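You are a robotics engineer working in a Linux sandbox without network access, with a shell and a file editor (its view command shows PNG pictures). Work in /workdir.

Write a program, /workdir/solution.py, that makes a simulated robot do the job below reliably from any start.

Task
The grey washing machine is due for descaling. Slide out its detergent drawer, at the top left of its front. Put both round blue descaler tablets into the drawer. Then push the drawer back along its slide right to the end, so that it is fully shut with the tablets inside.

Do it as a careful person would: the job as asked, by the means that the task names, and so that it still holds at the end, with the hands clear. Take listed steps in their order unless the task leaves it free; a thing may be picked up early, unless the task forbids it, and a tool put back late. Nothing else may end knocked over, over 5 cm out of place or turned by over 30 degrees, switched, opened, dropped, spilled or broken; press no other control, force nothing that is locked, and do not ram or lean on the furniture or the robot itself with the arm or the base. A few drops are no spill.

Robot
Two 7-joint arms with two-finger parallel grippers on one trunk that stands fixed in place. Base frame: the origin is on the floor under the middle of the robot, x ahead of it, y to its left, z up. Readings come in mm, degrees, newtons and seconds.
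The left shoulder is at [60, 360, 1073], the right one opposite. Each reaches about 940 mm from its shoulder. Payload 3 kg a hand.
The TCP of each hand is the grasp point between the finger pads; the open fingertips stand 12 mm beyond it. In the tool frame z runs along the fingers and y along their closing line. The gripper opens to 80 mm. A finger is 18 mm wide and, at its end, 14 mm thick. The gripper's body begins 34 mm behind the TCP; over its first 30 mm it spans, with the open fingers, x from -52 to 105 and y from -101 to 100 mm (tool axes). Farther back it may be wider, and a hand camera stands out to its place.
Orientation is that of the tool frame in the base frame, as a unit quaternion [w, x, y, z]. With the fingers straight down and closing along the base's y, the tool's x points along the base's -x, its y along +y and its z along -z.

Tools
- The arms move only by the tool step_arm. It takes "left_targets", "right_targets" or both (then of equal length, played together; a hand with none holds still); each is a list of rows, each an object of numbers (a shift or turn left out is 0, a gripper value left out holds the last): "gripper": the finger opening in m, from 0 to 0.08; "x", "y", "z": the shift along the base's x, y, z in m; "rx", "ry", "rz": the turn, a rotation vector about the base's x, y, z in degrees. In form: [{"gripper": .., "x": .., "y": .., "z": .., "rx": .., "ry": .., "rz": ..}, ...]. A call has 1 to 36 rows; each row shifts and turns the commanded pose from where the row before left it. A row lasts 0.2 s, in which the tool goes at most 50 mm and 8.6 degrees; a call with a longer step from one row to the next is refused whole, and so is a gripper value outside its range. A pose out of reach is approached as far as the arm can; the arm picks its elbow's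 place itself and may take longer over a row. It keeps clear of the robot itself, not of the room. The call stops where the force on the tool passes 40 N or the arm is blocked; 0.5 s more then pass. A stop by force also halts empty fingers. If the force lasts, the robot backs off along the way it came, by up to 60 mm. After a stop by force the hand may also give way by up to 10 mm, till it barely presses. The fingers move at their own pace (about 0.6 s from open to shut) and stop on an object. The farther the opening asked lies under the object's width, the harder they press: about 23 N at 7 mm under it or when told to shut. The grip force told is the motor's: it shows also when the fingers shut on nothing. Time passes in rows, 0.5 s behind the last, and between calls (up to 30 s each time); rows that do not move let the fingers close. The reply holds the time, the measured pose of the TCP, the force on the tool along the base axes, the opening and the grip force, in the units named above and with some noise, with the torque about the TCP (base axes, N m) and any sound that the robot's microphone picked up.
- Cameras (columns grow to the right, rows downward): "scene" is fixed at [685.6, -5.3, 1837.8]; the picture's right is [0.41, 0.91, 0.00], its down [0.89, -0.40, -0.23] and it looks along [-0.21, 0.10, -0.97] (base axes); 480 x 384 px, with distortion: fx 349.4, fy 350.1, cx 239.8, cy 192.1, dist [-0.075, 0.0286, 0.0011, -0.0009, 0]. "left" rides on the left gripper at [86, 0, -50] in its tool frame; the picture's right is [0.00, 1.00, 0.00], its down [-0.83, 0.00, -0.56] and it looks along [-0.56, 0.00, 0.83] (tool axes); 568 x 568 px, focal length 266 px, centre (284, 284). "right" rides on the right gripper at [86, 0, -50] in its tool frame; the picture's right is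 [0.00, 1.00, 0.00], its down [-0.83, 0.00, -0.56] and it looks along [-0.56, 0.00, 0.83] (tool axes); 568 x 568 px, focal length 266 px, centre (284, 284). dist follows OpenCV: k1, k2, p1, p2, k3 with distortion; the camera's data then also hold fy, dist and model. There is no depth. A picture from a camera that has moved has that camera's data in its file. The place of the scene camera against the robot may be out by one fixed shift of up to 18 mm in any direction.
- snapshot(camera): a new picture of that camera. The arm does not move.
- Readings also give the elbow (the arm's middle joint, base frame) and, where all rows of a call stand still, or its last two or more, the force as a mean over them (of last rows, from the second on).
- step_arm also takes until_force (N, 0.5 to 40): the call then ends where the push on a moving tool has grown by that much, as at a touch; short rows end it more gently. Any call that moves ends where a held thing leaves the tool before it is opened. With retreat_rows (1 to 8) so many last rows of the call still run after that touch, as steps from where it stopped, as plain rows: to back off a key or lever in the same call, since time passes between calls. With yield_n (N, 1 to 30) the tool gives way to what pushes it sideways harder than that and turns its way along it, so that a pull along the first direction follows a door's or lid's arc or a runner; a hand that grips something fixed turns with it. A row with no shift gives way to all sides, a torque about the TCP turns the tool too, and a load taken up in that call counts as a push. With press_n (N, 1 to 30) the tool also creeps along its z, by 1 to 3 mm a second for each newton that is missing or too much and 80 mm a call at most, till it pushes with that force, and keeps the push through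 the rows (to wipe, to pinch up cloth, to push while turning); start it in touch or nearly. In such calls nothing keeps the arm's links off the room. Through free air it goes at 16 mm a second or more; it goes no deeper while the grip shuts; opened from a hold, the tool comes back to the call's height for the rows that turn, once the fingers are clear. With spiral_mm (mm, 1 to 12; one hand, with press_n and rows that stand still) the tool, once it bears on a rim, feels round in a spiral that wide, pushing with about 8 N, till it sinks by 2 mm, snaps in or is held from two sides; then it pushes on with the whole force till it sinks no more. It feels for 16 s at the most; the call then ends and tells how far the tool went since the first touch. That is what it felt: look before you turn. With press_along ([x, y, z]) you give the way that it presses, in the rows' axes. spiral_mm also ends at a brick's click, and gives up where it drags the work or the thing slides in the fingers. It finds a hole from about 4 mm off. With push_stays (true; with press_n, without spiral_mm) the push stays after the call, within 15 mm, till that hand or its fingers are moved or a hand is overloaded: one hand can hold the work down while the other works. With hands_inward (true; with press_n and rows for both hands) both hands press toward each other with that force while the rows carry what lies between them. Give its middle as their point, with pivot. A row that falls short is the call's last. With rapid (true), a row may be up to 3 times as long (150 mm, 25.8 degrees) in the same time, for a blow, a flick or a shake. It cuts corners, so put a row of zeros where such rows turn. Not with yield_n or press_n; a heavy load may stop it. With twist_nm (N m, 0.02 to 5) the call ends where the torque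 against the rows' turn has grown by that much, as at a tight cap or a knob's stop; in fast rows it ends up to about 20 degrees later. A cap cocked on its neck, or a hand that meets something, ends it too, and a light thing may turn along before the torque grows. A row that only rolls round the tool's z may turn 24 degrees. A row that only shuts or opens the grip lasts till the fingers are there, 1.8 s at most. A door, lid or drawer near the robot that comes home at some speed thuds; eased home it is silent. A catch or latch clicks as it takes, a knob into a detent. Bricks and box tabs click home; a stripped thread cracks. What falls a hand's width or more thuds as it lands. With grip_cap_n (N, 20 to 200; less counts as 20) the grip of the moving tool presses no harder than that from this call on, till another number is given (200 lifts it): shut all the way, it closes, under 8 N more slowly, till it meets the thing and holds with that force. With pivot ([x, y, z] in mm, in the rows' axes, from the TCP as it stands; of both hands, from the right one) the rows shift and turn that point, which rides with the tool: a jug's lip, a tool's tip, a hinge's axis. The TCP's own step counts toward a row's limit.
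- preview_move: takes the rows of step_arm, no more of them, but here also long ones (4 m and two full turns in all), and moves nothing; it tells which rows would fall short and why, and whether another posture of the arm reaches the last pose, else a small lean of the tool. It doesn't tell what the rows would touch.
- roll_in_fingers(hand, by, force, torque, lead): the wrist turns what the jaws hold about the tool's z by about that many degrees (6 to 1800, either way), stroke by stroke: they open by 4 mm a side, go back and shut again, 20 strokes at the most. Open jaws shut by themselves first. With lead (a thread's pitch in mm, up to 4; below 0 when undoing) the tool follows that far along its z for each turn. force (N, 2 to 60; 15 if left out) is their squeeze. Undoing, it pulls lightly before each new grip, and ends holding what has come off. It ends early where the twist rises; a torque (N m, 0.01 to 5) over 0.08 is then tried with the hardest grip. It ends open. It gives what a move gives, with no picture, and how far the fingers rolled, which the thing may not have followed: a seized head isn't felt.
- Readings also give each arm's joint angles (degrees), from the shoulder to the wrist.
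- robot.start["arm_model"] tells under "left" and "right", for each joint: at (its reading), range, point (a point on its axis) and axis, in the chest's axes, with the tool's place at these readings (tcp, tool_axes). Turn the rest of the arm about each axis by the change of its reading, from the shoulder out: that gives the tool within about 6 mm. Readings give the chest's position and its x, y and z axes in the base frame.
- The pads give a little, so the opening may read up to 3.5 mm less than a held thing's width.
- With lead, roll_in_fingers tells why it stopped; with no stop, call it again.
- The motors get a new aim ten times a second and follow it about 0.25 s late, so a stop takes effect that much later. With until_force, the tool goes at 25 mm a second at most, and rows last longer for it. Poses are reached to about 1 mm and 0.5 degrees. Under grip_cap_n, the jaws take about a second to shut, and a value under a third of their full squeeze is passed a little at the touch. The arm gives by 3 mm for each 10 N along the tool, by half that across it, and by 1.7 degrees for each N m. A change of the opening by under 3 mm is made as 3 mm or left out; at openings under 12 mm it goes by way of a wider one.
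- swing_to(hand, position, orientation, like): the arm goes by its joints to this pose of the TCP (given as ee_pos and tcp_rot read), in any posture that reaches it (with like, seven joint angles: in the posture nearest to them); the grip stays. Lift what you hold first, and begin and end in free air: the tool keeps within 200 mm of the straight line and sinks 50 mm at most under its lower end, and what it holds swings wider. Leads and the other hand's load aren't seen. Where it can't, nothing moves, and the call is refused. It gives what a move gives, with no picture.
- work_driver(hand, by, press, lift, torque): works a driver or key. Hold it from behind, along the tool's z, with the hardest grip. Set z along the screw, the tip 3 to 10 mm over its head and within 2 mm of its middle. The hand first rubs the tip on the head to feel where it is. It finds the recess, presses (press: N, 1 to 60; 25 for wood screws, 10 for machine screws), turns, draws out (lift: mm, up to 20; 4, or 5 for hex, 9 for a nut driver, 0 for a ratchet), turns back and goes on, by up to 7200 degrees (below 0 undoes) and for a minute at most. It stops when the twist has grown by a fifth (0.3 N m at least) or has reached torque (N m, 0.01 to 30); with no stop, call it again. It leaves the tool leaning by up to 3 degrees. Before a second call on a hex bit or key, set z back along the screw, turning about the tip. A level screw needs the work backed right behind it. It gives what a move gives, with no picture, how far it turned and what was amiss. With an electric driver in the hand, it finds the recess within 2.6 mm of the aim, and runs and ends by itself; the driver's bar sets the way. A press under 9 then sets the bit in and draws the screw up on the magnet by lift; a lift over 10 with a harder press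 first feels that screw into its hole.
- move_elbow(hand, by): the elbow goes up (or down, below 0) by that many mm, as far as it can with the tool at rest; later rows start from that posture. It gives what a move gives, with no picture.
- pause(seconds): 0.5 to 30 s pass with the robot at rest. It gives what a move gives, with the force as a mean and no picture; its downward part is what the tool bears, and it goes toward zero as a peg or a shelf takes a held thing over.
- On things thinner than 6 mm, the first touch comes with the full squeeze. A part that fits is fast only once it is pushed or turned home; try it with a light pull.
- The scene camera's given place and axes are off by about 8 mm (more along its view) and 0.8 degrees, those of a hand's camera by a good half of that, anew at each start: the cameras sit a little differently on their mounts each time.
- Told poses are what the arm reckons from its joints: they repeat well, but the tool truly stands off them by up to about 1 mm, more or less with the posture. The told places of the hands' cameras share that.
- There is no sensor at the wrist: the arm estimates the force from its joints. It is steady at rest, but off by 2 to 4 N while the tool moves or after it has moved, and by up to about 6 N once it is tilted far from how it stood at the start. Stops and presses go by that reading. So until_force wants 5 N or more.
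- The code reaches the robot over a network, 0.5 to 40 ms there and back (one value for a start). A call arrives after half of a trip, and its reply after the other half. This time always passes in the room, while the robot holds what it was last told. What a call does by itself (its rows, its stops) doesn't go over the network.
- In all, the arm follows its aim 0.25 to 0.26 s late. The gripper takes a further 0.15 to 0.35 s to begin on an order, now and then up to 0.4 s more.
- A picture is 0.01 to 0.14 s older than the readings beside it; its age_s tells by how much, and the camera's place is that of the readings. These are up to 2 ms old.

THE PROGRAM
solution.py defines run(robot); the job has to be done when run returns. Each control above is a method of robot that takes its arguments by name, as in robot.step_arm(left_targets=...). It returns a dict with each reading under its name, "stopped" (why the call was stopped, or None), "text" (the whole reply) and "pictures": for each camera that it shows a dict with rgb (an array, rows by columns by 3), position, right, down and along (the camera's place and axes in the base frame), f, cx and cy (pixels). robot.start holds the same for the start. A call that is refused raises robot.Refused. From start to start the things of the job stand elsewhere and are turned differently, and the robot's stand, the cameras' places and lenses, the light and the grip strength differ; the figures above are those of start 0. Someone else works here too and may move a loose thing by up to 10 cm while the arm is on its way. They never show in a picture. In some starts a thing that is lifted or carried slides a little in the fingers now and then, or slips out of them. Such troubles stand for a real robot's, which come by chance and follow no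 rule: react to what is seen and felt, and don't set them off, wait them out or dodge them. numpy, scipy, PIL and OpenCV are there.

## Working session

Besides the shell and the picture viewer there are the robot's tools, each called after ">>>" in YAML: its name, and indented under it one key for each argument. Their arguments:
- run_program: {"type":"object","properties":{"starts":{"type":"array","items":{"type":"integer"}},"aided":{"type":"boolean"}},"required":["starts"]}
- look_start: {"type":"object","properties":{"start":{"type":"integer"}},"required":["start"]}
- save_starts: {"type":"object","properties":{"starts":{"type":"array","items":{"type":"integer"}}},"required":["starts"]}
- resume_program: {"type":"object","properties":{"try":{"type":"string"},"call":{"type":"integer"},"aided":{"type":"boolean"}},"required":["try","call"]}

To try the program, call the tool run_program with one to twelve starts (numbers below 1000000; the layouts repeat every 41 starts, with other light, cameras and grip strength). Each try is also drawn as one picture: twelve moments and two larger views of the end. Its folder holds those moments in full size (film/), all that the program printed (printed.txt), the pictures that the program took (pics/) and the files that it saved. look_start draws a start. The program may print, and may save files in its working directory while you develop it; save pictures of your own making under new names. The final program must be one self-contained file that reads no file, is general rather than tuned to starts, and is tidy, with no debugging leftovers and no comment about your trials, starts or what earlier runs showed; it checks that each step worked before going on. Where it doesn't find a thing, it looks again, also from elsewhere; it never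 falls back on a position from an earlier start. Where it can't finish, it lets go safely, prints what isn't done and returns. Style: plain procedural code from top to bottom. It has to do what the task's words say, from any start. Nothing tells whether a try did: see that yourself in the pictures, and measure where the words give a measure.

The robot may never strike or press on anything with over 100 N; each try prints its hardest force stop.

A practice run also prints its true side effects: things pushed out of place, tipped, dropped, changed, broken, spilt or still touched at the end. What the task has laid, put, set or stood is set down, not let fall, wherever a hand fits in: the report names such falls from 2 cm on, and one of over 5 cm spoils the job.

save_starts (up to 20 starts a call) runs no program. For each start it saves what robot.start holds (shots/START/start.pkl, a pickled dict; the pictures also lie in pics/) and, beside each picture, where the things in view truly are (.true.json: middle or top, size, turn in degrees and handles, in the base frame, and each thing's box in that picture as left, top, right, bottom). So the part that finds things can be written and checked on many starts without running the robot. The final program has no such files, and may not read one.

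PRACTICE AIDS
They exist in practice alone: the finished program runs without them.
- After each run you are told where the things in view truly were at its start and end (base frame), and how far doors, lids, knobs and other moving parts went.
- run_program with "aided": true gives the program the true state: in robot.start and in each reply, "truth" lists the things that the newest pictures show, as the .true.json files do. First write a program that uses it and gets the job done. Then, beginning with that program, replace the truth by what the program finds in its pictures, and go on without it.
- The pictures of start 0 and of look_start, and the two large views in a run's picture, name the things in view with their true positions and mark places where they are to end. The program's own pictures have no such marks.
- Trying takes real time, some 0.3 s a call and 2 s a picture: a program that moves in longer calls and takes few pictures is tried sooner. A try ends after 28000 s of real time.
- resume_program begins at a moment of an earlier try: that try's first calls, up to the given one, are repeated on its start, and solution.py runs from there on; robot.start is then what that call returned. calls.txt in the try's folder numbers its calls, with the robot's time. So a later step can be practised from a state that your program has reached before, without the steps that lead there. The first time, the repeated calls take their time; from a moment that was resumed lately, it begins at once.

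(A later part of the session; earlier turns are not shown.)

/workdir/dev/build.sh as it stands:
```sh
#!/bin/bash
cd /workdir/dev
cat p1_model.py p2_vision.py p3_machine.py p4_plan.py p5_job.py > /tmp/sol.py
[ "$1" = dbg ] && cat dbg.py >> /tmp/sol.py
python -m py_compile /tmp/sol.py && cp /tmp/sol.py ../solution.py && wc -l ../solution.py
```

>>> run_program:
  starts: [1]

```text
start 1: the program crashed; ended at 55 s after 24 calls; force stops 0; side effects: none; picture: runs/009_start1/film.png
truly, at the start (base frame, mm): detergent drawer middle [766.0, -17.0, 763.0], slid to 0.0 (shut 0.0, open 164.0); descaler tablet middle [540.0, -374.0, 966.0], turned 174.0 degrees; descaler tablet middle [522.0, -481.0, 966.0], turned -130.0 degrees; microwave time dial middle [653.0, -310.0, 1108.0], turned to 0.0 degrees (shut 0.0, open 300.0); bag clip jaw middle [730.0, -300.0, 1232.0], turned to -0.0 degrees (shut 0.0, open 120.0); bag clip middle [730.0, -299.0, 1225.0], turned -133.0 degrees; microwave start button middle [646.0, -329.0, 1048.0], slid to -0.0 (shut 0.0, open 3.0); microwave stop button middle [671.0, -304.0, 1048.0], slid to -0.0 (shut 0.0, open 3.0); washroom door middle [455.0, 544.0, 998.0], turned to 0.0 degrees (shut 0.0, open 88.0); microwave door release button middle [656.0, -313.0, 1005.0], slid to -0.0 (shut 0.0, open 10.0); washroom door handle middle [224.0, 779.0, 1055.0], turned to -0.0 degrees (shut 0.0, open 38.0); air freshener pot middle [569.0, -541.0, 990.0], turned -135.0 degrees; white storage tub middle [850.0, -330.0, 1289.0], turned -137.0 degrees; pothos plant middle [657.0, -602.0, 1116.0], turned -135.0 degrees; microwave door middle [822.0, -169.0, 1098.0], turned to 0.0 degrees (shut 0.0, open 88.0); laundry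 soap bottle middle [476.0, -606.0, 916.0], turned -125.0 degrees
truly, at the end (base frame, mm): detergent drawer middle [655.0, 95.0, 763.0], slid to 157.3 (shut 0.0, open 164.0); descaler tablet middle [540.0, -374.0, 966.0], turned 174.0 degrees; inside of the detergent drawer top [696.0, 53.0, 731.0], turned -135.0 degrees; descaler tablet middle [522.0, -481.0, 966.0], turned -130.0 degrees; microwave start button middle [646.0, -329.0, 1048.0], slid to -0.0 (shut 0.0, open 3.0); microwave door release button middle [656.0, -313.0, 1005.0], slid to -0.0 (shut 0.0, open 10.0); microwave stop button middle [671.0, -304.0, 1048.0], slid to -0.0 (shut 0.0, open 3.0); microwave time dial middle [653.0, -310.0, 1108.0], turned to 0.0 degrees (shut 0.0, open 300.0); air freshener pot middle [569.0, -541.0, 990.0], turned -135.0 degrees; dish rag middle [417.0, -520.0, 843.0], its own corners [[417.0, -474.0, 837.0], [310.0, -520.0, 838.0], [418.0, -620.0, 837.0], [509.0, -534.0, 838.0]], 75% lying open; pothos plant middle [657.0, -602.0, 1116.0], turned -135.0 degrees; laundry soap bottle middle [476.0, -606.0, 916.0], turned -125.0 degrees; bag clip middle [730.0, -299.0, 1225.0], turned -133.0 degrees; bag clip jaw middle [730.0, -300.0, 1232.0], turned to -0.0 degrees (shut 0.0, open 120.0); washing machine start button middle [555.0, -144.0, 742.0], slid to -0.0 (shut 0.0, open 3.0); washing machine programme dial middle [588.0, -90.0, 792.0], turned to 0.0 degrees (shut 0.0, open 250.0)
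truly, parts that move: detergent drawer slides from 0 (shut) to 164 (open) mm: 0 at the start, 0 to 157.3 on the way, 157.3 at the end; microwave time dial turns from 0 (shut) to 300 (open) degrees: 0 at the start, 0 to 0 on the way, 0 at the end; bag clip jaw turns from 0 (shut) to 120 (open) degrees: -0 at the start, -0 to -0 on the way, -0 at the end; microwave start button slides from 0 (shut) to 3 (open) mm: -0 at the start, -0 to -0 on the way, -0 at the end; microwave stop button slides from 0 (shut) to 3 (open) mm: -0 at the start, -0 to -0 on the way, -0 at the end; washroom door turns from 0 (shut) to 88 (open) degrees: 0 at the start, 0 to 0 on the way, 0 at the end; microwave door release button slides from 0 (shut) to 10 (open) mm: -0 at the start, -0 to -0 on the way, -0 at the end; washroom door handle turns from 0 (shut) to 38 (open) degrees: -0 at the start, -0 to -0 on the way, -0 at the end
rip [ -2.  -18.9 778.5] F[0.1 1.8 0.3] g39.9/0 arm80 j30  
12 step_ r  [ -2.3 -18.8 777.8] F[-1.3  3.3 -0.9] g9.6/29 arm81 j30  
13 step_ r drawn [-159.5  -18.8  777.6] F[ 1.7  4.5 -2. ] g9.6/29 arm128 j25  
14 step_ r  [-159.7  -18.8  776.5] F[-0.7  0.8 -0.3] g39.6/0 arm80 j25  
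15 step_ r  [-204.4  -22.2  789.4] F[ 2.3  2.2 -0.6] g39.6/0 arm103 j24  
  [drawer_in 0.0s] seen None believed 157.2
  [carry_plans 6.4s] left 8 cost 91 y2 t-32 l0 > y-14 t8 l1 [-70.7  -2.4 766. ]
  [carry_plans 8.2s] right 8 cost 73 y22 t6 l0 > y-1 t9 l1 [-63.    0.6 766. ]
17 step_ r  [-204.4  -22.3  789.3] F[ 1.6  2.9 -0.5] g49.8/0 arm103 j24  
  [route 0.1s] right 2 legs, goal 0 [ 25. -14. -22. 136.  -3.  63.  29.]
18 swing r  [-168.6  -55.6  869.4] F[-0.1  1.2  0.4] g49.8/0 arm140 j44 dq0  
19 swing r  [-142.6 -122.3  939.9] F[1.  1.4 0.2] g49.8/0 arm174 j64 dq0  
20 swing r  [  43.4 -249.6 1010.7] F[0.3 1.1 1.5] g49.8/0 arm160 j59 dq1  
21 swing r  [ 128.3 -408.9 1046. ] F[-0.8  1.8  2. ] g49.8/0 arm60 j38 dq1  
  [take_up 37.7s] from actual posture: 21 planned 21
22 step_ r entry [ 127.6 -411.9 1045.8] F[1.2 1.3 0.2] g49.8/0 arm62 j38  
23 step_ r hover [ 186.  -413.2 1004.2] F[-2.5  0.9  0. ] g49.8/0 arm30 j42  
Traceback (most recent call last):
  File "solution.py", line 1269, in run
    try: _run(robot)
         ~~~~^^^^^^^
  File "solution.py", line 1211, in run
    steps[0][1](job)
    ~~~~~~~~~~~^^^^^
  File "solution.py", line 1199, in load_tablets
    if advance(job, tablet):
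       ~~~~~~~^^^^^^^^^^^^^
  File "solution.py", line 1179, in advance
    step(job, plan, tablet)
    ~~~~^^^^^^^^^^^^^^^^^^^
  File "solution.py", line 1153, in carry
    if not pick_up(job, plan, tablet):
           ~~~~~~~^^^^^^^^^^^^^^^^^^^
  File "solution.py", line 1123, in pick_up
    seen = hover_over(job, plan, tablet)
  File "solution.py", line 1099, in hover_over
    look(job, plan.hand)
    ~~~~^^^^^^^^^^^^^^^^
  File "solution.py", line 977, in look
    refine_frame(job, view)
    ~~~~~~~~~~~~^^^^^^^^^^^
  File "solution.py", line 529, in refine_frame
    pairs = border_pairs(BORDERS + DRAWER_BORDERS * (job.pulled == 0), 1.5, 12)
                                   ~~~~~~~~~~~~~~~^~~~~~~~~~~~~~~~~~~
TypeError: can't multiply sequence by non-int of type 'numpy.bool'
```

```bash
cd /workdir && wc -l dev/p*.py && sed -i 's/BORDERS + DRAWER_BORDERS \* (job.pulled == 0), 1.5, 12)/BORDERS if job.pulled else BORDERS + DRAWER_BORDERS, 1.5, 12)/' dev/p3_machine.py && dev/build.sh dbg && head -24 runs/009_start1/printed.txt | cut -c1-190
```

```text
  255 dev/p1_model.py
  184 dev/p2_vision.py
  104 dev/p3_machine.py
  324 dev/p4_plan.py
  352 dev/p5_job.py
 1219 total
1270 ../solution.py
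  [note_tablets 0.1s] frame [702.5  47.7] -45.00 
  [note_tablets 0.1s] frame [702.5  47.7] -45.00 shelf[ 183.5 -413.4]0.97 shelf[ 246.  -502.2]0.96
  [handle_plans 0.6s] left 8 cost 36 y90 t0 l-82 > y90 t0 l-82 [-206.6   -9.3  784.4]
  [handle_plans 0.9s] right 8 cost 26 y90 t-1 l-78 > y90 t-1 l-78 [-205.9  -27.5  787.7]
  [route 0.1s] left 1 legs, goal 0 [ -6. -56. -12. 125.  -5. 101.  55.]
1 swing l  [-591.9   48.4 1238. ] F[1.6 1.1 1.1] g80.1/0 arm65 j37 dq0  
2 swing l  [-593.7   25.9 1290.4] F[ 0.5  1.8 -0.6] g80.1/0 arm92 j43 dq1  
3 swing l  [-605.4    1.2 1336.7] F[0.6 1.2 1.7] g80.1/0 arm81 j43 dq2  
4 step_ r  [ 149.6 -389.4 1218.3] F[2.  1.7 0.4] g39.9/0 arm103 j60  
  [route 0.2s] right 2 legs, goal 1 [ 56.  67.  -9.  70. -72.  76.  46.]
5 swing r  [ 129.8 -232.7 1246. ] F[ 0.2  1.6 -0.7] g39.9/0 arm134 j64 dq6  
6 swing r  [  45.5  -79.4 1256.3] F[2.5 1.8 0.5] g39.9/0 arm184 j44 dq1  
7 swing r  [  20.6  -20.5 1007.2] F[0.8 1.3 0.1] g39.9/0 arm103 j42 dq0  
8 swing r  [-45.4 -22.2 790.1] F[-0.4  0.3  1.1] g39.9/0 arm125 j32 dq0  
  [take_up 26.9s] from actual posture: 9 planned 9
  [note_tablets 0.0s] frame [702.7  46.7] -45.04 shelf[ 183.5 -413.4]0.97 shelf[ 246.  -502.2]0.96
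10 step_ r entry [-45.3 -22.6 788.6] F[ 0.5  1.6 -1. ] g39.9/0 arm124 j32  
11 step_ r grip [ -2.  -18.9 778.5] F[0.1 1.8 0.3] g39.9/0 arm80 j30  
12 step_ r  [ -2.3 -18.8 777.8] F[-1.3  3.3 -0.9] g9.6/29 arm81 j30  
13 step_ r drawn [-159.5  -18.8  777.6] F[ 1.7  4.5 -2. ] g9.6/29 arm128 j25  
14 step_ r  [-159.7  -18.8  776.5] F[-0.7  0.8 -0.3] g39.6/0 arm80 j25  
15 step_ r  [-204.4  -22.2  789.4] F[ 2.3  2.2 -0.6] g39.6/0 arm103 j24  
  [drawer_in 0.0s] seen None believed 157.2
  [carry_plans 6.4s] left 8 cost 91 y2 t-32 l0 > y-14 t8 l1 [-70.7  -2.4 766. ]
```

>>> run_program:
  starts: [1]

```text
start 1: the program ran to its end; ended at 207 s after 93 calls; force stops 0; side effects: none; picture: runs/010_start1/film.png
truly, at the start (base frame, mm): detergent drawer middle [766.0, -17.0, 763.0], slid to 0.0 (shut 0.0, open 164.0); descaler tablet middle [540.0, -374.0, 966.0], turned 174.0 degrees; descaler tablet middle [522.0, -481.0, 966.0], turned -130.0 degrees; microwave time dial middle [653.0, -310.0, 1108.0], turned to 0.0 degrees (shut 0.0, open 300.0); bag clip jaw middle [730.0, -300.0, 1232.0], turned to -0.0 degrees (shut 0.0, open 120.0); bag clip middle [730.0, -299.0, 1225.0], turned -133.0 degrees; microwave start button middle [646.0, -329.0, 1048.0], slid to -0.0 (shut 0.0, open 3.0); microwave stop button middle [671.0, -304.0, 1048.0], slid to -0.0 (shut 0.0, open 3.0); washroom door middle [455.0, 544.0, 998.0], turned to 0.0 degrees (shut 0.0, open 88.0); microwave door release button middle [656.0, -313.0, 1005.0], slid to -0.0 (shut 0.0, open 10.0); washroom door handle middle [224.0, 779.0, 1055.0], turned to -0.0 degrees (shut 0.0, open 38.0); air freshener pot middle [569.0, -541.0, 990.0], turned -135.0 degrees; white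 storage tub middle [850.0, -330.0, 1289.0], turned -137.0 degrees; pothos plant middle [657.0, -602.0, 1116.0], turned -135.0 degrees; microwave door middle [822.0, -169.0, 1098.0], turned to 0.0 degrees (shut 0.0, open 88.0); laundry soap bottle middle [476.0, -606.0, 916.0], turned -125.0 degrees
truly, at the end (base frame, mm): detergent drawer middle [766.0, -17.0, 763.0], slid to 0.0 (shut 0.0, open 164.0); washroom door middle [455.0, 544.0, 998.0], turned to 0.0 degrees (shut 0.0, open 88.0); washroom door handle middle [224.0, 779.0, 1055.0], turned to -0.0 degrees (shut 0.0, open 38.0); kitchen tap spout middle [312.0, -1029.0, 1072.0], turned to 0.0 degrees (shut 0.0, open -45.0); left curtain middle [712.0, -804.0, 1651.0], slid to 0.0 (shut 0.0, open 130.0)
truly, parts that move: detergent drawer slides from 0 (shut) to 164 (open) mm: 0 at the start, 0 to 159.4 on the way, 0 at the end; microwave time dial turns from 0 (shut) to 300 (open) degrees: 0 at the start, 0 to 0 on the way, 0 at the end; bag clip jaw turns from 0 (shut) to 120 (open) degrees: -0 at the start, -0 to -0 on the way, -0 at the end; microwave start button slides from 0 (shut) to 3 (open) mm: -0 at the start, -0 to -0 on the way, -0 at the end; microwave stop button slides from 0 (shut) to 3 (open) mm: -0 at the start, -0 to -0 on the way, -0 at the end; washroom door turns from 0 (shut) to 88 (open) degrees: 0 at the start, 0 to 0 on the way, 0 at the end; microwave door release button slides from 0 (shut) to 10 (open) mm: -0 at the start, -0 to -0 on the way, -0 at the end; washroom door handle turns from 0 (shut) to 38 (open) degrees: -0 at the start, -0 to -0 on the way, -0 at the end
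 lifted [ 202.7 -429.8 1003.5] F[ 0.7  1.7 -0.3] g30.3/29 arm58 j37  
69 step_ r clear [ 108.  -438.2 1024.5] F[ 1.8  1.3 -0.5] g30.3/29 arm113 j26  
70 step_ r out [  70.  -437.1 1014.1] F[ 0.1  2.2 -0.6] g30.3/29 arm136 j22  
71 step_ r middle [  80.5 -229.4  978. ] F[-0.   1.   0.3] g30.3/28 arm65 j56  
72 step_ r over [ 92.8 -22.  940.9] F[-1.4  1.8 -0.4] g30.3/28 arm48 j27  
73 step_ r above [-68.8  -1.  942.7] F[0.3 1.8 0.9] g30.3/29 arm99 j39  
74 step_ r low [-69.1  -0.4 798.1] F[-1.3  1.3 -0.2] g30.3/29 arm61 j39  
75 step_ r  [-69.2  -0.5 762.1] F[-1.3  1.3 -0.2] g30.3/30 arm36 j36  
76 step_ r  [-69.2  -0.5 762.1] F[-1.3  1.3  0. ] g40.2/0 arm36 j36  
77 step_ r above [-69.3  -0.9 942.9] F[-0.4  1.6 -1.8] g40.2/0 arm99 j39  
78 step_ r  [-69.4  -0.9 942.4] F[ 0.2  1.5 -1.8] g40.2/0 arm99 j39  
79 step_ r  [-69.4  -0.9 942.3] F[ 0.2  1.5 -1.8] g40.2/0 arm99 j39  
  [note_tablets 0.1s] frame [703.3  47.3] -45.06 tray[-22.8 -32.3]0.96 tray[-66.5  -0.5]0.90
  [slide_plans 0.8s] left 8 cost 43 y148 t39 l-20 > y148 t39 l-20 [-32.5   0.3 852.6]
  [slide_plans 1.2s] right 8 cost 37 y54 t-15 l-26 > y54 t-15 l-26 [-24.4  -0.9 860.7]
81 step_ r  [-69.7  -1.1 942.4] F[ 0.2  1.5 -1.8] g0.0/21 arm99 j39  
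  [route 0.1s] right 1 legs, goal 0 [ 53.  53.  -0.  70. -33.  66.  56.]
82 swing r  [-123.    -8.1  891.8] F[0.4 1.3 1.3] g0.0/21 arm87 j39 dq0  
83 swing r  [-183.5   -1.6  860.5] F[-1.   1.8 -0.5] g0.0/22 arm107 j40 dq1  
  [take_up 9.3s] from actual posture: 44 planned 44
84 step_ r entry [-183.9   -1.3  860.7] F[ 0.7 -0.4 -1.6] g0.0/21 arm104 j39  
85 step_ r before [-161.1   -0.7  822.6] F[-1.   2.1  0.1] g0.0/21 arm98 j40  
86 step_ r slid [  2.7  -0.7 822.7] F[-1.2  0.9 -0.9] g0.0/21 arm63 j41  
87 step_ r slid [ 14.   -0.7 822.5] F[-7.1 -2.6  2.4] g0.0/21 arm69 j40 stopped in row 32 (right hand): the force on the tool changed by as much as was asked; the commanded pose now lies on the row's line, as far along as the tool got 
88 step_ r  [  2.6  -0.4 822.6] F[-0.8  3.2  0.1] g0.0/20 arm77 j41  
89 step_ r  [-19.7  -0.3 860.4] F[ 0.1  0.2 -0.5] g0.0/21 arm98 j43  
  [drawer_in 0.0s] seen 0.0 believed 0.0
Both tablets are in the drawer and it is shut.
  [route 0.3s] right 2 legs, goal 0 [-17. -34. -29. 112. -10.  56.  -1.]
91 swing r  [  34.   -11.8 1410. ] F[-0.4  1.3 -0.6] g0.0/21 arm127 j37 dq1  
92 swing r  [ 340.8 -395.5 1466.4] F[-1.4  1.1  0.2] g0.0/21 arm43 j59 dq0  
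93 swing r  [ 320.7 -837.6 1416.5] F[-0.4  1.6 -0.4] g0.0/21 arm65 j62 dq0
```

View /workdir/runs/010_start1/film.png

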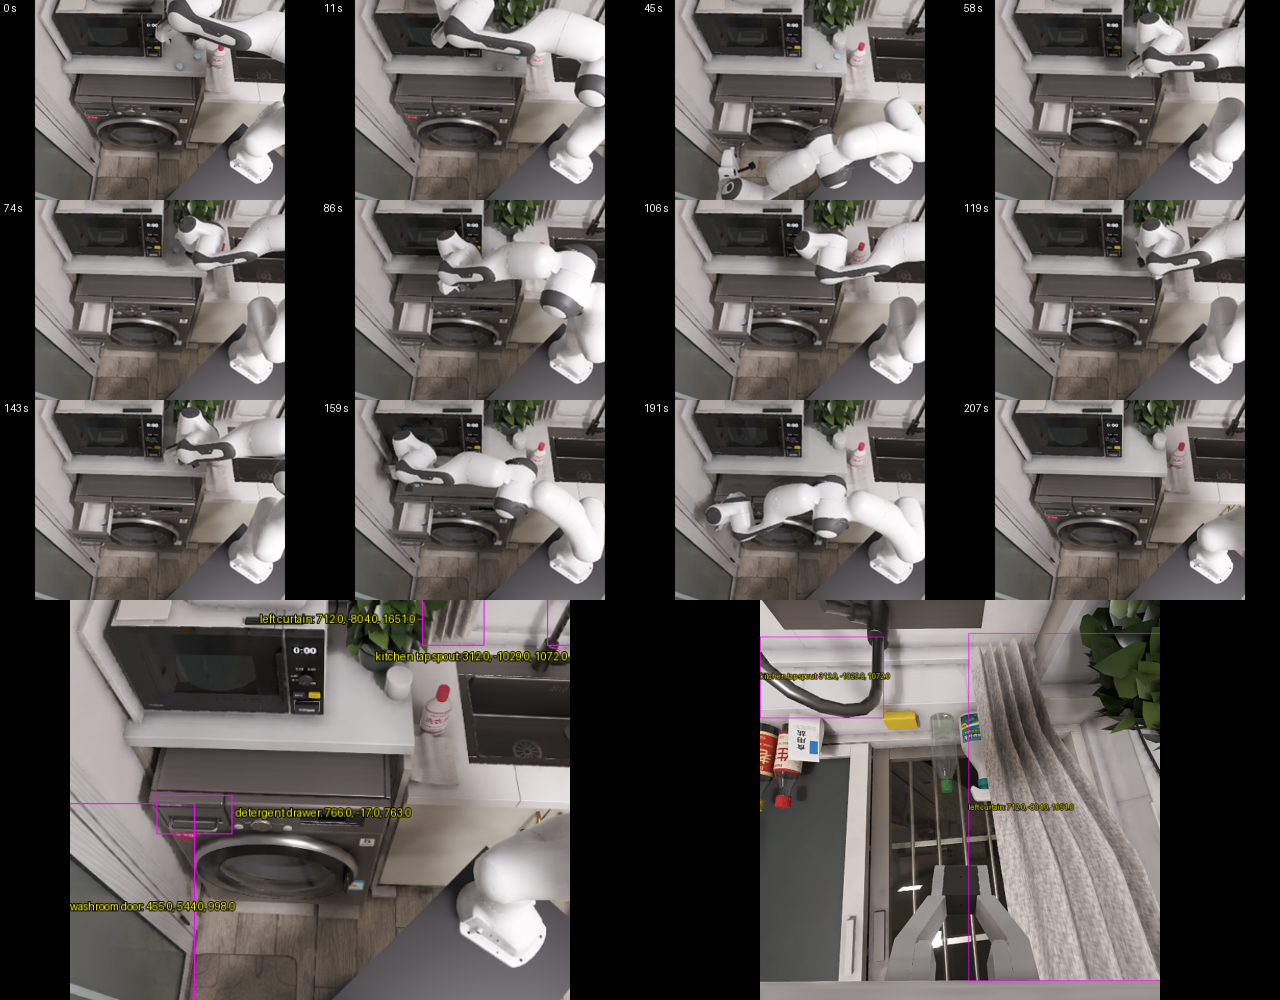

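```bash
cd /workdir && sed -n 24,90p runs/010_start1/printed.txt | cut -c1-170; python - <<'EOF'
import pickle
L=pickle.load(open('/workdir/runs/010_start1/log.pkl','rb'))
print(L[86]['text'][:600]); print([k for k in L[86]])
print(L[85]['text'][-400:])
EOF
```

```text
  [carry_plans 6.9s] left 8 cost 92 y14 t-35 l0 > y11 t5 l0 [-69.7 -13.1 768. ]
  [carry_plans 8.6s] right 8 cost 79 y42 t4 l0 > y0 t6 l-1 [-64.1 -10.1 766. ]
17 step_ r  [-206.1  -22.6  788.9] F[1.4 2.  0. ] g49.8/0 arm102 j24  
  [route 0.2s] right 2 legs, goal 0 [ 28. -22. -24. 143.  -9.  62.  13.]
18 swing r  [-170.4  -53.9  882.3] F[-0.5  2.1 -1.4] g49.8/0 arm143 j45 dq0  
19 swing r  [-139.7 -124.   960.9] F[-0.8  1.5  0. ] g49.8/0 arm182 j66 dq1  
20 swing r  [  44.8 -268.1 1030.2] F[-2.3  2.8 -0.3] g49.8/0 arm165 j55 dq2  
21 swing r  [ 108.4 -437.8 1047.4] F[-1.1 -0.1 -0.3] g49.8/0 arm99 j31 dq3  
  [take_up 34.1s] from actual posture: 21 planned 21
22 step_ r entry [ 108.2 -436.4 1047.1] F[-0.6  2.1  0. ] g49.8/0 arm98 j32  
23 step_ r hover [ 185.  -412.7 1003.8] F[-2.3 -1.3  1. ] g49.8/0 arm33 j40  
  [note_tablets 0.1s] frame [703.   46.9] -45.08 shelf[ 243.6 -501.1]0.97
25 step_ r entry [ 108.  -437.2 1048.2] F[0.8 1.1 0.2] g49.8/0 arm100 j31  
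  [carry_plans 0.4s] left none
  [carry_plans 7.7s] right 8 cost 85 y138 t23 l0 > y-3 t9 l1 [-63.3  -5.3 766. ]
  [route 0.1s] right 1 legs, goal 0 [ 51. -40. -47. 148. -52.  76. -60.]
26 swing r  [ 119.6 -470.8 1054.9] F[-0.4  1.7  1.4] g49.8/0 arm118 j30 dq1  
27 swing r  [ 136.6 -499.9 1055.1] F[-0.7  2.   0.9] g49.8/0 arm130 j28 dq2  
28 swing r  [ 157.3 -521.4 1049.4] F[-1.2  1.8  0.1] g49.8/0 arm141 j26 dq3  
  [take_up 17.8s] from actual posture: 24 planned 24
29 step_ r entry [ 157.2 -521.2 1049.3] F[-1.1  1.9  0.1] g49.8/0 arm141 j26  
30 step_ r hover [ 238.2 -496.7 1003.9] F[-0.4 -1.2  0.9] g49.8/0 arm70 j35  
  [note_tablets 0.0s] frame [702.7  47.1] -44.99 shelf[ 246.1 -500.9]0.92
32 step_ r touch [ 245.5 -499.5  977.6] F[-1.6  0.4  2.1] g49.8/0 arm66 j34  
33 step_ r  [ 245.6 -499.5  977.7] F[-1.6  0.4  2. ] g30.3/29 arm66 j34  
34 step_ r lifted [ 242.4 -497.1 1004.4] F[-2.3  1.4 -0.9] g30.3/29 arm68 j36  
35 step_ r clear [ 157.2 -520.1 1049.3] F[-0.6  0.8 -0.2] g30.3/29 arm141 j26  
36 step_ r out [  58.3 -470.1 1015.5] F[ 0.8  2.6 -0.1] g30.3/29 arm146 j25  
37 step_ r middle [  61.6 -243.6  973.4] F[0.1 1.1 0.1] g29.7/29 arm60 j60  
38 step_ r over [ 63.9 -17.  931.9] F[ 0.1 -0.3  0. ] g29.7/30 arm73 j33  
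39 step_ r above [  0.1 -11.8 931. ] F[ 0.2  2.8 -0.7] g0.0/21 arm116 j40 stopped in row 5 (right hand): the held thing left the tool; the commanded pose is now the measu
40 step_ r  [  0.1 -11.8 931.2] F[0.1 0.9 0.7] g39.9/0 arm117 j40  
41 step_ r  [  0.1 -11.8 931.1] F[0.1 0.8 0.7] g39.9/0 arm117 j40  
  [note_tablets 0.1s] frame [703.2  47.1] -45.05 tray[-22.8 -32. ]0.97
  [look_plans 0.1s] left 8 cost 24 y-20 t-28 l0 > y-20 t-28 l0 [ 127.7 -410.  1153.3]
  [look_plans 0.1s] right 8 cost 20 y9 t-22 l0 > y9 t-22 l0 [ 167.3 -446.5 1128.6]
43 step_ r  [ -0.2 -12.  931.1] F[0.1 0.8 0.7] g80.1/0 arm117 j40  
  [route 0.2s] right 2 legs, goal 1 [ 59. -19. -38. 137. -49.  72. -61.]
44 swing r  [  3.9 -74.2 987.1] F[ 0.9  1.1 -0.4] g80.1/0 arm144 j53 dq1  
45 swing r  [   4.4 -132.5 1038.4] F[ 0.8  3.3 -1.8] g80.1/0 arm186 j67 dq1  
46 swing r  [   1.4 -181.2 1085.7] F[-0.6  1.7 -0.8] g80.1/0 arm209 j64 dq0  
47 swing r  [ 119.7 -388.9 1069.9] F[-0.4  2.8  0.7] g80.1/0 arm115 j37 dq4  
  [take_up 14.7s] from actual posture: 0 planned 0
  [note_tablets 0.1s] frame [703.2  47.1] -45.04 shelf[ 281.1 -398.4]0.94 tray[-22.8 -32. ]0.97
  [carry_plans 0.0s] left none
  [carry_plans 0.4s] right none
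  [carry_plans 0.0s] left none
  [carry_plans 0.4s] right none
  [drag_plans 0.7s] left none
  [drag_plans 1.4s] right 8 cost 19 y115 t4 l0 > y115 t4 l0 [ 169.  -455.5 1020.7]
  [route 0.2s] right 3 legs, goal 0 [ 52. -17. -52. 135. -21.  59. -58.]
49 swing r  [ 137.2 -465.8 1050.3] F[-0.9  1.9  0.8] g80.1/0 arm92 j37 dq1  
50 swing r  [ 163.9 -474.6 1019.6] F[0.7 1.8 0.6] g80.1/0 arm69 j36 dq1  
51 swing r  [ 182.5 -432.5 1033. ] F[-1.7  2.4 -1.1] g80.1/0 arm56 j38 dq2  
  [take_up 13.1s] from actual posture: 0 planned 0
52 step_ r entry [ 182.6 -432.6 1033.1] F[-1.8  2.5 -1. ] g80.1/0 arm56 j38  
53 step_ r hover [ 242.4 -423.6 1013.7] F[ 2.   1.1 -0.1] g80.1/0 arm33 j46  
  [note_tablets 0.0s] frame [703.2  47.1] -45.04 shelf[ 279.4 -399.2]0.94 tray[-22.8 -32. ]0.97
55 step_ r touch [ 241.7 -425.9  985.4] F[-2.1 -0.4  7. ] g79.8/0 arm32 j44  
56 step_ r drawn [ 168.  -456.6  985.2] F[1.6 2.3 8.2] g80.1/0 arm82 j30  
57 step_ r  [ 166.7 -458.2 1010.5] F[ 0.5  1.2 -1.3] g80.1/0 arm82 j32  
  [note_tablets 0.1s] frame [703.2  47.1] -45.04 shelf[ 205.9 -431.3]0.91 tray[-22.8 -32. ]0.97
  [carry_plans 5.6s] left 8 cost 95 y16 t-47 l0 > y3 t5 l-2 [-64.    0.9 766. ]
  [carry_plans 7.7s] right 8 cost 73 y29 t-1 l0 > y-1 t8 l-1 [-69.1  -0.2 764. ]
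59 step_ r  [ 166.6 -458.  1010.6] F[ 0.4  1.1 -1.3] g50.1/0 arm81 j32  
  [route 0.1s] right 1 legs, goal 0 [ 33. -24. -29. 148. -15.  53.  31.]
60 swing r  [ 146.  -450.3 1016. ] F[-1.7  1.4  0.3] g50.1/0 arm91 j30 dq1  
time_s: 198.4
left_ee_pos: [275.1, 476.7, 1336.8]
left_tcp_rot: [0.059, -0.573, 0.814, -0.073]
left_contact_force: [-0.4, -0.8, 1.9]
left_torque: [0.04, 0.0, -0.11]
left_finger_gap: 80.1
left_grip_force: 0.0
left_joint angles: [-8.1, -55.9, -11.4, 124.9, -3.9, 101.1, 53.9]
left_elbow: [-156.8, 346.1, 1317.1]
right_ee_pos: [712.7, 36.9, 822.5]
right_tcp_rot: [0.156, -0.107, 0.961, -0.204]
right_contact_force: [-6.8, 3.2, 2.4]
right_torque: [0.12, 0.45, -0.23]
right_finger_gap: 0.0
right_grip_force: 21.1
right_joint angles: [39.6, 56.7, -4.3, 70.5, -32.6, 54.1, 44.2]
right_elbow: [302.0, -168.0,
['stopped', 'text', 'time_s', 'left_ee_pos', 'left_tcp_rot', 'left_contact_force', 'left_torque', 'left_finger_gap', 'left_grip_force', 'left_joint angles', 'left_elbow', 'right_ee_pos', 'right_tcp_rot', 'right_contact_force', 'right_torque', 'right_finger_gap', 'right_grip_force', 'right_joint angles', 'right_elbow', 'chest position', 'chest axes', 'left_mean force', 'right_mean force', "right joints allow a turn about the tool's z of", 'taken', 'heard', 'stopped in row 5 (right hand)', 'stopped in row 32 (right hand)', 'control', 'hand', 'tag', 'pulled', 'args', 'origin', 'yaw']
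-0.208]
right_contact_force: [-0.2, 1.5, -0.9]
right_torque: [-0.08, -0.02, -0.11]
right_finger_gap: 0.0
right_grip_force: 21.1
right_joint angles: [40.8, 56.4, -4.6, 71.1, -33.2, 54.4, 46.0]
right_elbow: [297.8, -162.9, 1179.9]
right joints allow a turn about the tool's z of: [100.0, -260.0]
chest position: [-0.2, 0.0, 1072.9]
chest axes: [[1.0, 0.0, 0.0001], [0.0, 1.0, 0.0], [-0.0001, 0.0, 1.0]]
```

```bash
cd /workdir && python - <<'EOF'
import pickle
L=pickle.load(open('/workdir/runs/010_start1/log.pkl','rb'))
for i,r in enumerate(L):
    h=[l for l in r['text'].splitlines() if l.startswith('heard')]
    if h: print(i+1,r['tag'],h)
print(L[86]['stopped']); print(L[38]['stopped'])
EOF
cat > solution.py <<'EOF'
def run(robot):
    r=robot.snapshot(camera='right')
    print([t for t in r['truth'] if t['name']=='descaler tablet'], r['right_ee_pos'], r['right_finger_gap'], r['right_tcp_rot'])
    for i in range(3):
        r=robot.pause(seconds=1.0)
        r=robot.snapshot(camera='right')
        print([t for t in r['truth'] if t['name']=='descaler tablet'], r['right_ee_pos'], r['right_finger_gap'])
EOF
```

```text
39 above ['heard: thud']
stopped in row 32 (right hand): the force on the tool changed by as much as was asked; the commanded pose now lies on the row's line, as far along as the tool got
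stopped in row 5 (right hand): the held thing left the tool; the commanded pose is now the measured one
```

>>> resume_program:
  try: "010_start1"
  call: 38
  aided: true

```text
start 1: the program crashed; ended at 89 s after 1 calls; force stops 0; side effects: descaler is still touched; picture: runs/011_start1/film.png
truly, at the start (base frame, mm): detergent drawer middle [766.0, -17.0, 763.0], slid to 0.0 (shut 0.0, open 164.0); descaler tablet middle [540.0, -374.0, 966.0], turned 174.0 degrees; descaler tablet middle [522.0, -481.0, 966.0], turned -130.0 degrees; microwave time dial middle [653.0, -310.0, 1108.0], turned to 0.0 degrees (shut 0.0, open 300.0); bag clip jaw middle [730.0, -300.0, 1232.0], turned to -0.0 degrees (shut 0.0, open 120.0); bag clip middle [730.0, -299.0, 1225.0], turned -133.0 degrees; microwave start button middle [646.0, -329.0, 1048.0], slid to -0.0 (shut 0.0, open 3.0); microwave stop button middle [671.0, -304.0, 1048.0], slid to -0.0 (shut 0.0, open 3.0); washroom door middle [455.0, 544.0, 998.0], turned to 0.0 degrees (shut 0.0, open 88.0); microwave door release button middle [656.0, -313.0, 1005.0], slid to -0.0 (shut 0.0, open 10.0); washroom door handle middle [224.0, 779.0, 1055.0], turned to -0.0 degrees (shut 0.0, open 38.0); air freshener pot middle [569.0, -541.0, 990.0], turned -135.0 degrees; white storage tub middle [850.0, -330.0, 1289.0], turned -137.0 degrees; pothos plant middle [657.0, -602.0, 1116.0], turned -135.0 degrees; microwave door middle [822.0, -169.0, 1098.0], turned to 0.0 degrees (shut 0.0, open 88.0); laundry soap bottle middle [476.0, -606.0, 916.0], turned -125.0 degrees
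truly, at the end (base frame, mm): detergent drawer middle [654.0, 96.0, 763.0], slid to 159.4 (shut 0.0, open 164.0); descaler tablet middle [618.0, -431.0, 966.0], turned 174.0 degrees; inside of the detergent drawer top [695.0, 55.0, 731.0], turned -135.0 degrees; descaler tablet middle [738.0, -11.0, 917.0], turned 87.0 degrees; washing machine power button middle [647.0, -53.0, 742.0], slid to -0.0 (shut 0.0, open 3.0); washing machine programme dial middle [588.0, -90.0, 792.0], turned to 0.0 degrees (shut 0.0, open 250.0); microwave door middle [822.0, -169.0, 1098.0], turned to 0.0 degrees (shut 0.0, open 88.0); washing machine start button middle [555.0, -144.0, 742.0], slid to -0.0 (shut 0.0, open 3.0); microwave stop button middle [671.0, -304.0, 1048.0], slid to -0.0 (shut 0.0, open 3.0); microwave door release button middle [656.0, -313.0, 1005.0], slid to -0.0 (shut 0.0, open 10.0); microwave start button middle [646.0, -329.0, 1048.0], slid to -0.0 (shut 0.0, open 3.0); plastic chopping board middle [1036.0, -88.0, 1108.0], turned -135.0 degrees; microwave time dial middle [653.0, -310.0, 1108.0], turned to 0.0 degrees (shut 0.0, open 300.0); tub lid middle [956.0, -133.0, 1226.0], turned -132.0 degrees; washroom door middle [455.0, 544.0, 998.0], turned to 0.0 degrees (shut 0.0, open 88.0); bag clip middle [730.0, -299.0, 1225.0], turned -133.0 degrees
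truly, parts that move: detergent drawer slides from 0 (shut) to 164 (open) mm: 0 at the start, 0 to 159.4 on the way, 159.4 at the end; microwave time dial turns from 0 (shut) to 300 (open) degrees: 0 at the start, 0 to 0 on the way, 0 at the end; bag clip jaw turns from 0 (shut) to 120 (open) degrees: -0 at the start, -0 to -0 on the way, -0 at the end; microwave start button slides from 0 (shut) to 3 (open) mm: -0 at the start, -0 to -0 on the way, -0 at the end; microwave stop button slides from 0 (shut) to 3 (open) mm: -0 at the start, -0 to -0 on the way, -0 at the end; washroom door turns from 0 (shut) to 88 (open) degrees: 0 at the start, 0 to 0 on the way, 0 at the end; microwave door release button slides from 0 (shut) to 10 (open) mm: -0 at the start, -0 to -0 on the way, -0 at the end; washroom door handle turns from 0 (shut) to 38 (open) degrees: -0 at the start, -0 to -0 on the way, -0 at the end
Traceback (most recent call last):
  File "solution.py", line 3, in run
    print([t for t in r['truth'] if t['name']=='descaler tablet'], r['right_ee_pos'], r['right_finger_gap'], r['right_tcp_rot'])
                                                                   ~^^^^^^^^^^^^^^^^
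KeyError: 'right_ee_pos'
```

```bash
cd /workdir && cat > solution.py <<'EOF'
import numpy as np
from scipy.spatial.transform import Rotation
np.set_printoptions(precision=1,suppress=True)
def run(robot):
    now=dict(robot.start)
    def show(tag):
        r=robot.snapshot(camera='right')
        w,x,y,z=now['right_tcp_rot']; R=Rotation.from_quat([x,y,z,w]).as_matrix()
        for t in r['truth']:
            if t['name']=='descaler tablet' and np.linalg.norm(np.array(t['centre'])-now['right_ee_pos'])<60:
                print(tag,now['time_s'],R.T@(np.array(t['centre'])-now['right_ee_pos']),t.get('tilt'),now['right_finger_gap'],now['stopped'])
    show('begin')
    for i in range(14):
        s=-1 if i%4<2 else 1
        if i==0: rows=[{'x':-0.007,'y':0.007}]*5
        else: rows=[{'x':0.007*s,'y':0.007*s}]*5
        now.update(robot.step_arm(right_targets=rows)); show(i)
        if now['stopped']: break
EOF
ls runs/011_start1/pics | tail -3
```

```text
051_right.json
051_right.png
```

>>> resume_program:
  try: "010_start1"
  call: 34
  aided: true

```text
start 1: the program ran to its end; ended at 100 s after 29 calls; force stops 0; side effects: descaler is still touched; picture: runs/012_start1/film.png
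truly, at the start (base frame, mm): detergent drawer middle [766.0, -17.0, 763.0], slid to 0.0 (shut 0.0, open 164.0); descaler tablet middle [540.0, -374.0, 966.0], turned 174.0 degrees; descaler tablet middle [522.0, -481.0, 966.0], turned -130.0 degrees; microwave time dial middle [653.0, -310.0, 1108.0], turned to 0.0 degrees (shut 0.0, open 300.0); bag clip jaw middle [730.0, -300.0, 1232.0], turned to -0.0 degrees (shut 0.0, open 120.0); bag clip middle [730.0, -299.0, 1225.0], turned -133.0 degrees; microwave start button middle [646.0, -329.0, 1048.0], slid to -0.0 (shut 0.0, open 3.0); microwave stop button middle [671.0, -304.0, 1048.0], slid to -0.0 (shut 0.0, open 3.0); washroom door middle [455.0, 544.0, 998.0], turned to 0.0 degrees (shut 0.0, open 88.0); microwave door release button middle [656.0, -313.0, 1005.0], slid to -0.0 (shut 0.0, open 10.0); washroom door handle middle [224.0, 779.0, 1055.0], turned to -0.0 degrees (shut 0.0, open 38.0); air freshener pot middle [569.0, -541.0, 990.0], turned -135.0 degrees; white storage tub middle [850.0, -330.0, 1289.0], turned -137.0 degrees; pothos plant middle [657.0, -602.0, 1116.0], turned -135.0 degrees; microwave door middle [822.0, -169.0, 1098.0], turned to 0.0 degrees (shut 0.0, open 88.0); laundry soap bottle middle [476.0, -606.0, 916.0], turned -125.0 degrees
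truly, at the end (base frame, mm): detergent drawer middle [654.0, 96.0, 763.0], slid to 159.4 (shut 0.0, open 164.0); descaler tablet middle [618.0, -431.0, 966.0], turned 174.0 degrees; inside of the detergent drawer top [695.0, 55.0, 731.0], turned -135.0 degrees; descaler tablet middle [452.0, -477.0, 990.0], turned -131.0 degrees; air freshener pot middle [569.0, -541.0, 990.0], turned -135.0 degrees; laundry soap bottle middle [476.0, -606.0, 916.0], turned -125.0 degrees; dish rag middle [417.0, -520.0, 843.0], its own corners [[417.0, -474.0, 837.0], [310.0, -520.0, 838.0], [418.0, -620.0, 837.0], [509.0, -534.0, 838.0]], 75% lying open; microwave start button middle [646.0, -329.0, 1048.0], slid to -0.0 (shut 0.0, open 3.0); pothos plant middle [657.0, -602.0, 1116.0], turned -135.0 degrees; microwave door release button middle [656.0, -313.0, 1005.0], slid to -0.0 (shut 0.0, open 10.0); microwave time dial middle [653.0, -310.0, 1108.0], turned to 0.0 degrees (shut 0.0, open 300.0); microwave stop button middle [671.0, -304.0, 1048.0], slid to -0.0 (shut 0.0, open 3.0); washroom door middle [455.0, 544.0, 998.0], turned to 0.0 degrees (shut 0.0, open 88.0); bag clip middle [730.0, -299.0, 1225.0], turned -133.0 degrees; bag clip jaw middle [730.0, -300.0, 1232.0], turned to -0.0 degrees (shut 0.0, open 120.0); washroom door handle middle [224.0, 779.0, 1055.0], turned to -0.0 degrees (shut 0.0, open 38.0)
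truly, parts that move: detergent drawer slides from 0 (shut) to 164 (open) mm: 0 at the start, 0 to 159.4 on the way, 159.4 at the end; microwave time dial turns from 0 (shut) to 300 (open) degrees: 0 at the start, 0 to 0 on the way, 0 at the end; bag clip jaw turns from 0 (shut) to 120 (open) degrees: -0 at the start, -0 to -0 on the way, -0 at the end; microwave start button slides from 0 (shut) to 3 (open) mm: -0 at the start, -0 to -0 on the way, -0 at the end; microwave stop button slides from 0 (shut) to 3 (open) mm: -0 at the start, -0 to -0 on the way, -0 at the end; washroom door turns from 0 (shut) to 88 (open) degrees: 0 at the start, 0 to 0 on the way, 0 at the end; microwave door release button slides from 0 (shut) to 10 (open) mm: -0 at the start, -0 to -0 on the way, -0 at the end; washroom door handle turns from 0 (shut) to 38 (open) degrees: -0 at the start, -0 to -0 on the way, -0 at the end
begin 78.3 [-3.4 -0.2 11.2] 0 30.3 None
0 79.9 [-3.3  0.1 11. ] 0 30.3 None
1 81.4 [-3.8  0.3 11. ] 0 30.3 None
2 83.0 [-3.3  0.1 10.3] 0 30.3 None
3 84.6 [-3.8 -0.6 10.3] 0 30.3 None
4 86.2 [-3.7 -0.3 10.8] 0 30.3 None
5 87.7 [-3.7 -0.3 10.8] 0 30.3 None
6 89.3 [-4.6  0.  13.5] 0 29.7 None
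7 90.8 [-5.1 -0.3 13.8] 0 29.7 None
8 92.4 [-5.1  0.4 13.9] 0 29.7 None
9 94.0 [-5.2  0.4 14.1] 0 29.7 None
10 95.5 [-4.5 -0.5 14.6] 0 29.7 None
11 97.1 [-4.9  0.6 13.5] 0 29.7 None
12 98.7 [-5.4 -0.4 14.2] 0 29.7 None
13 100.3 [-4.3 -0.  14.1] 0 29.7 None
```

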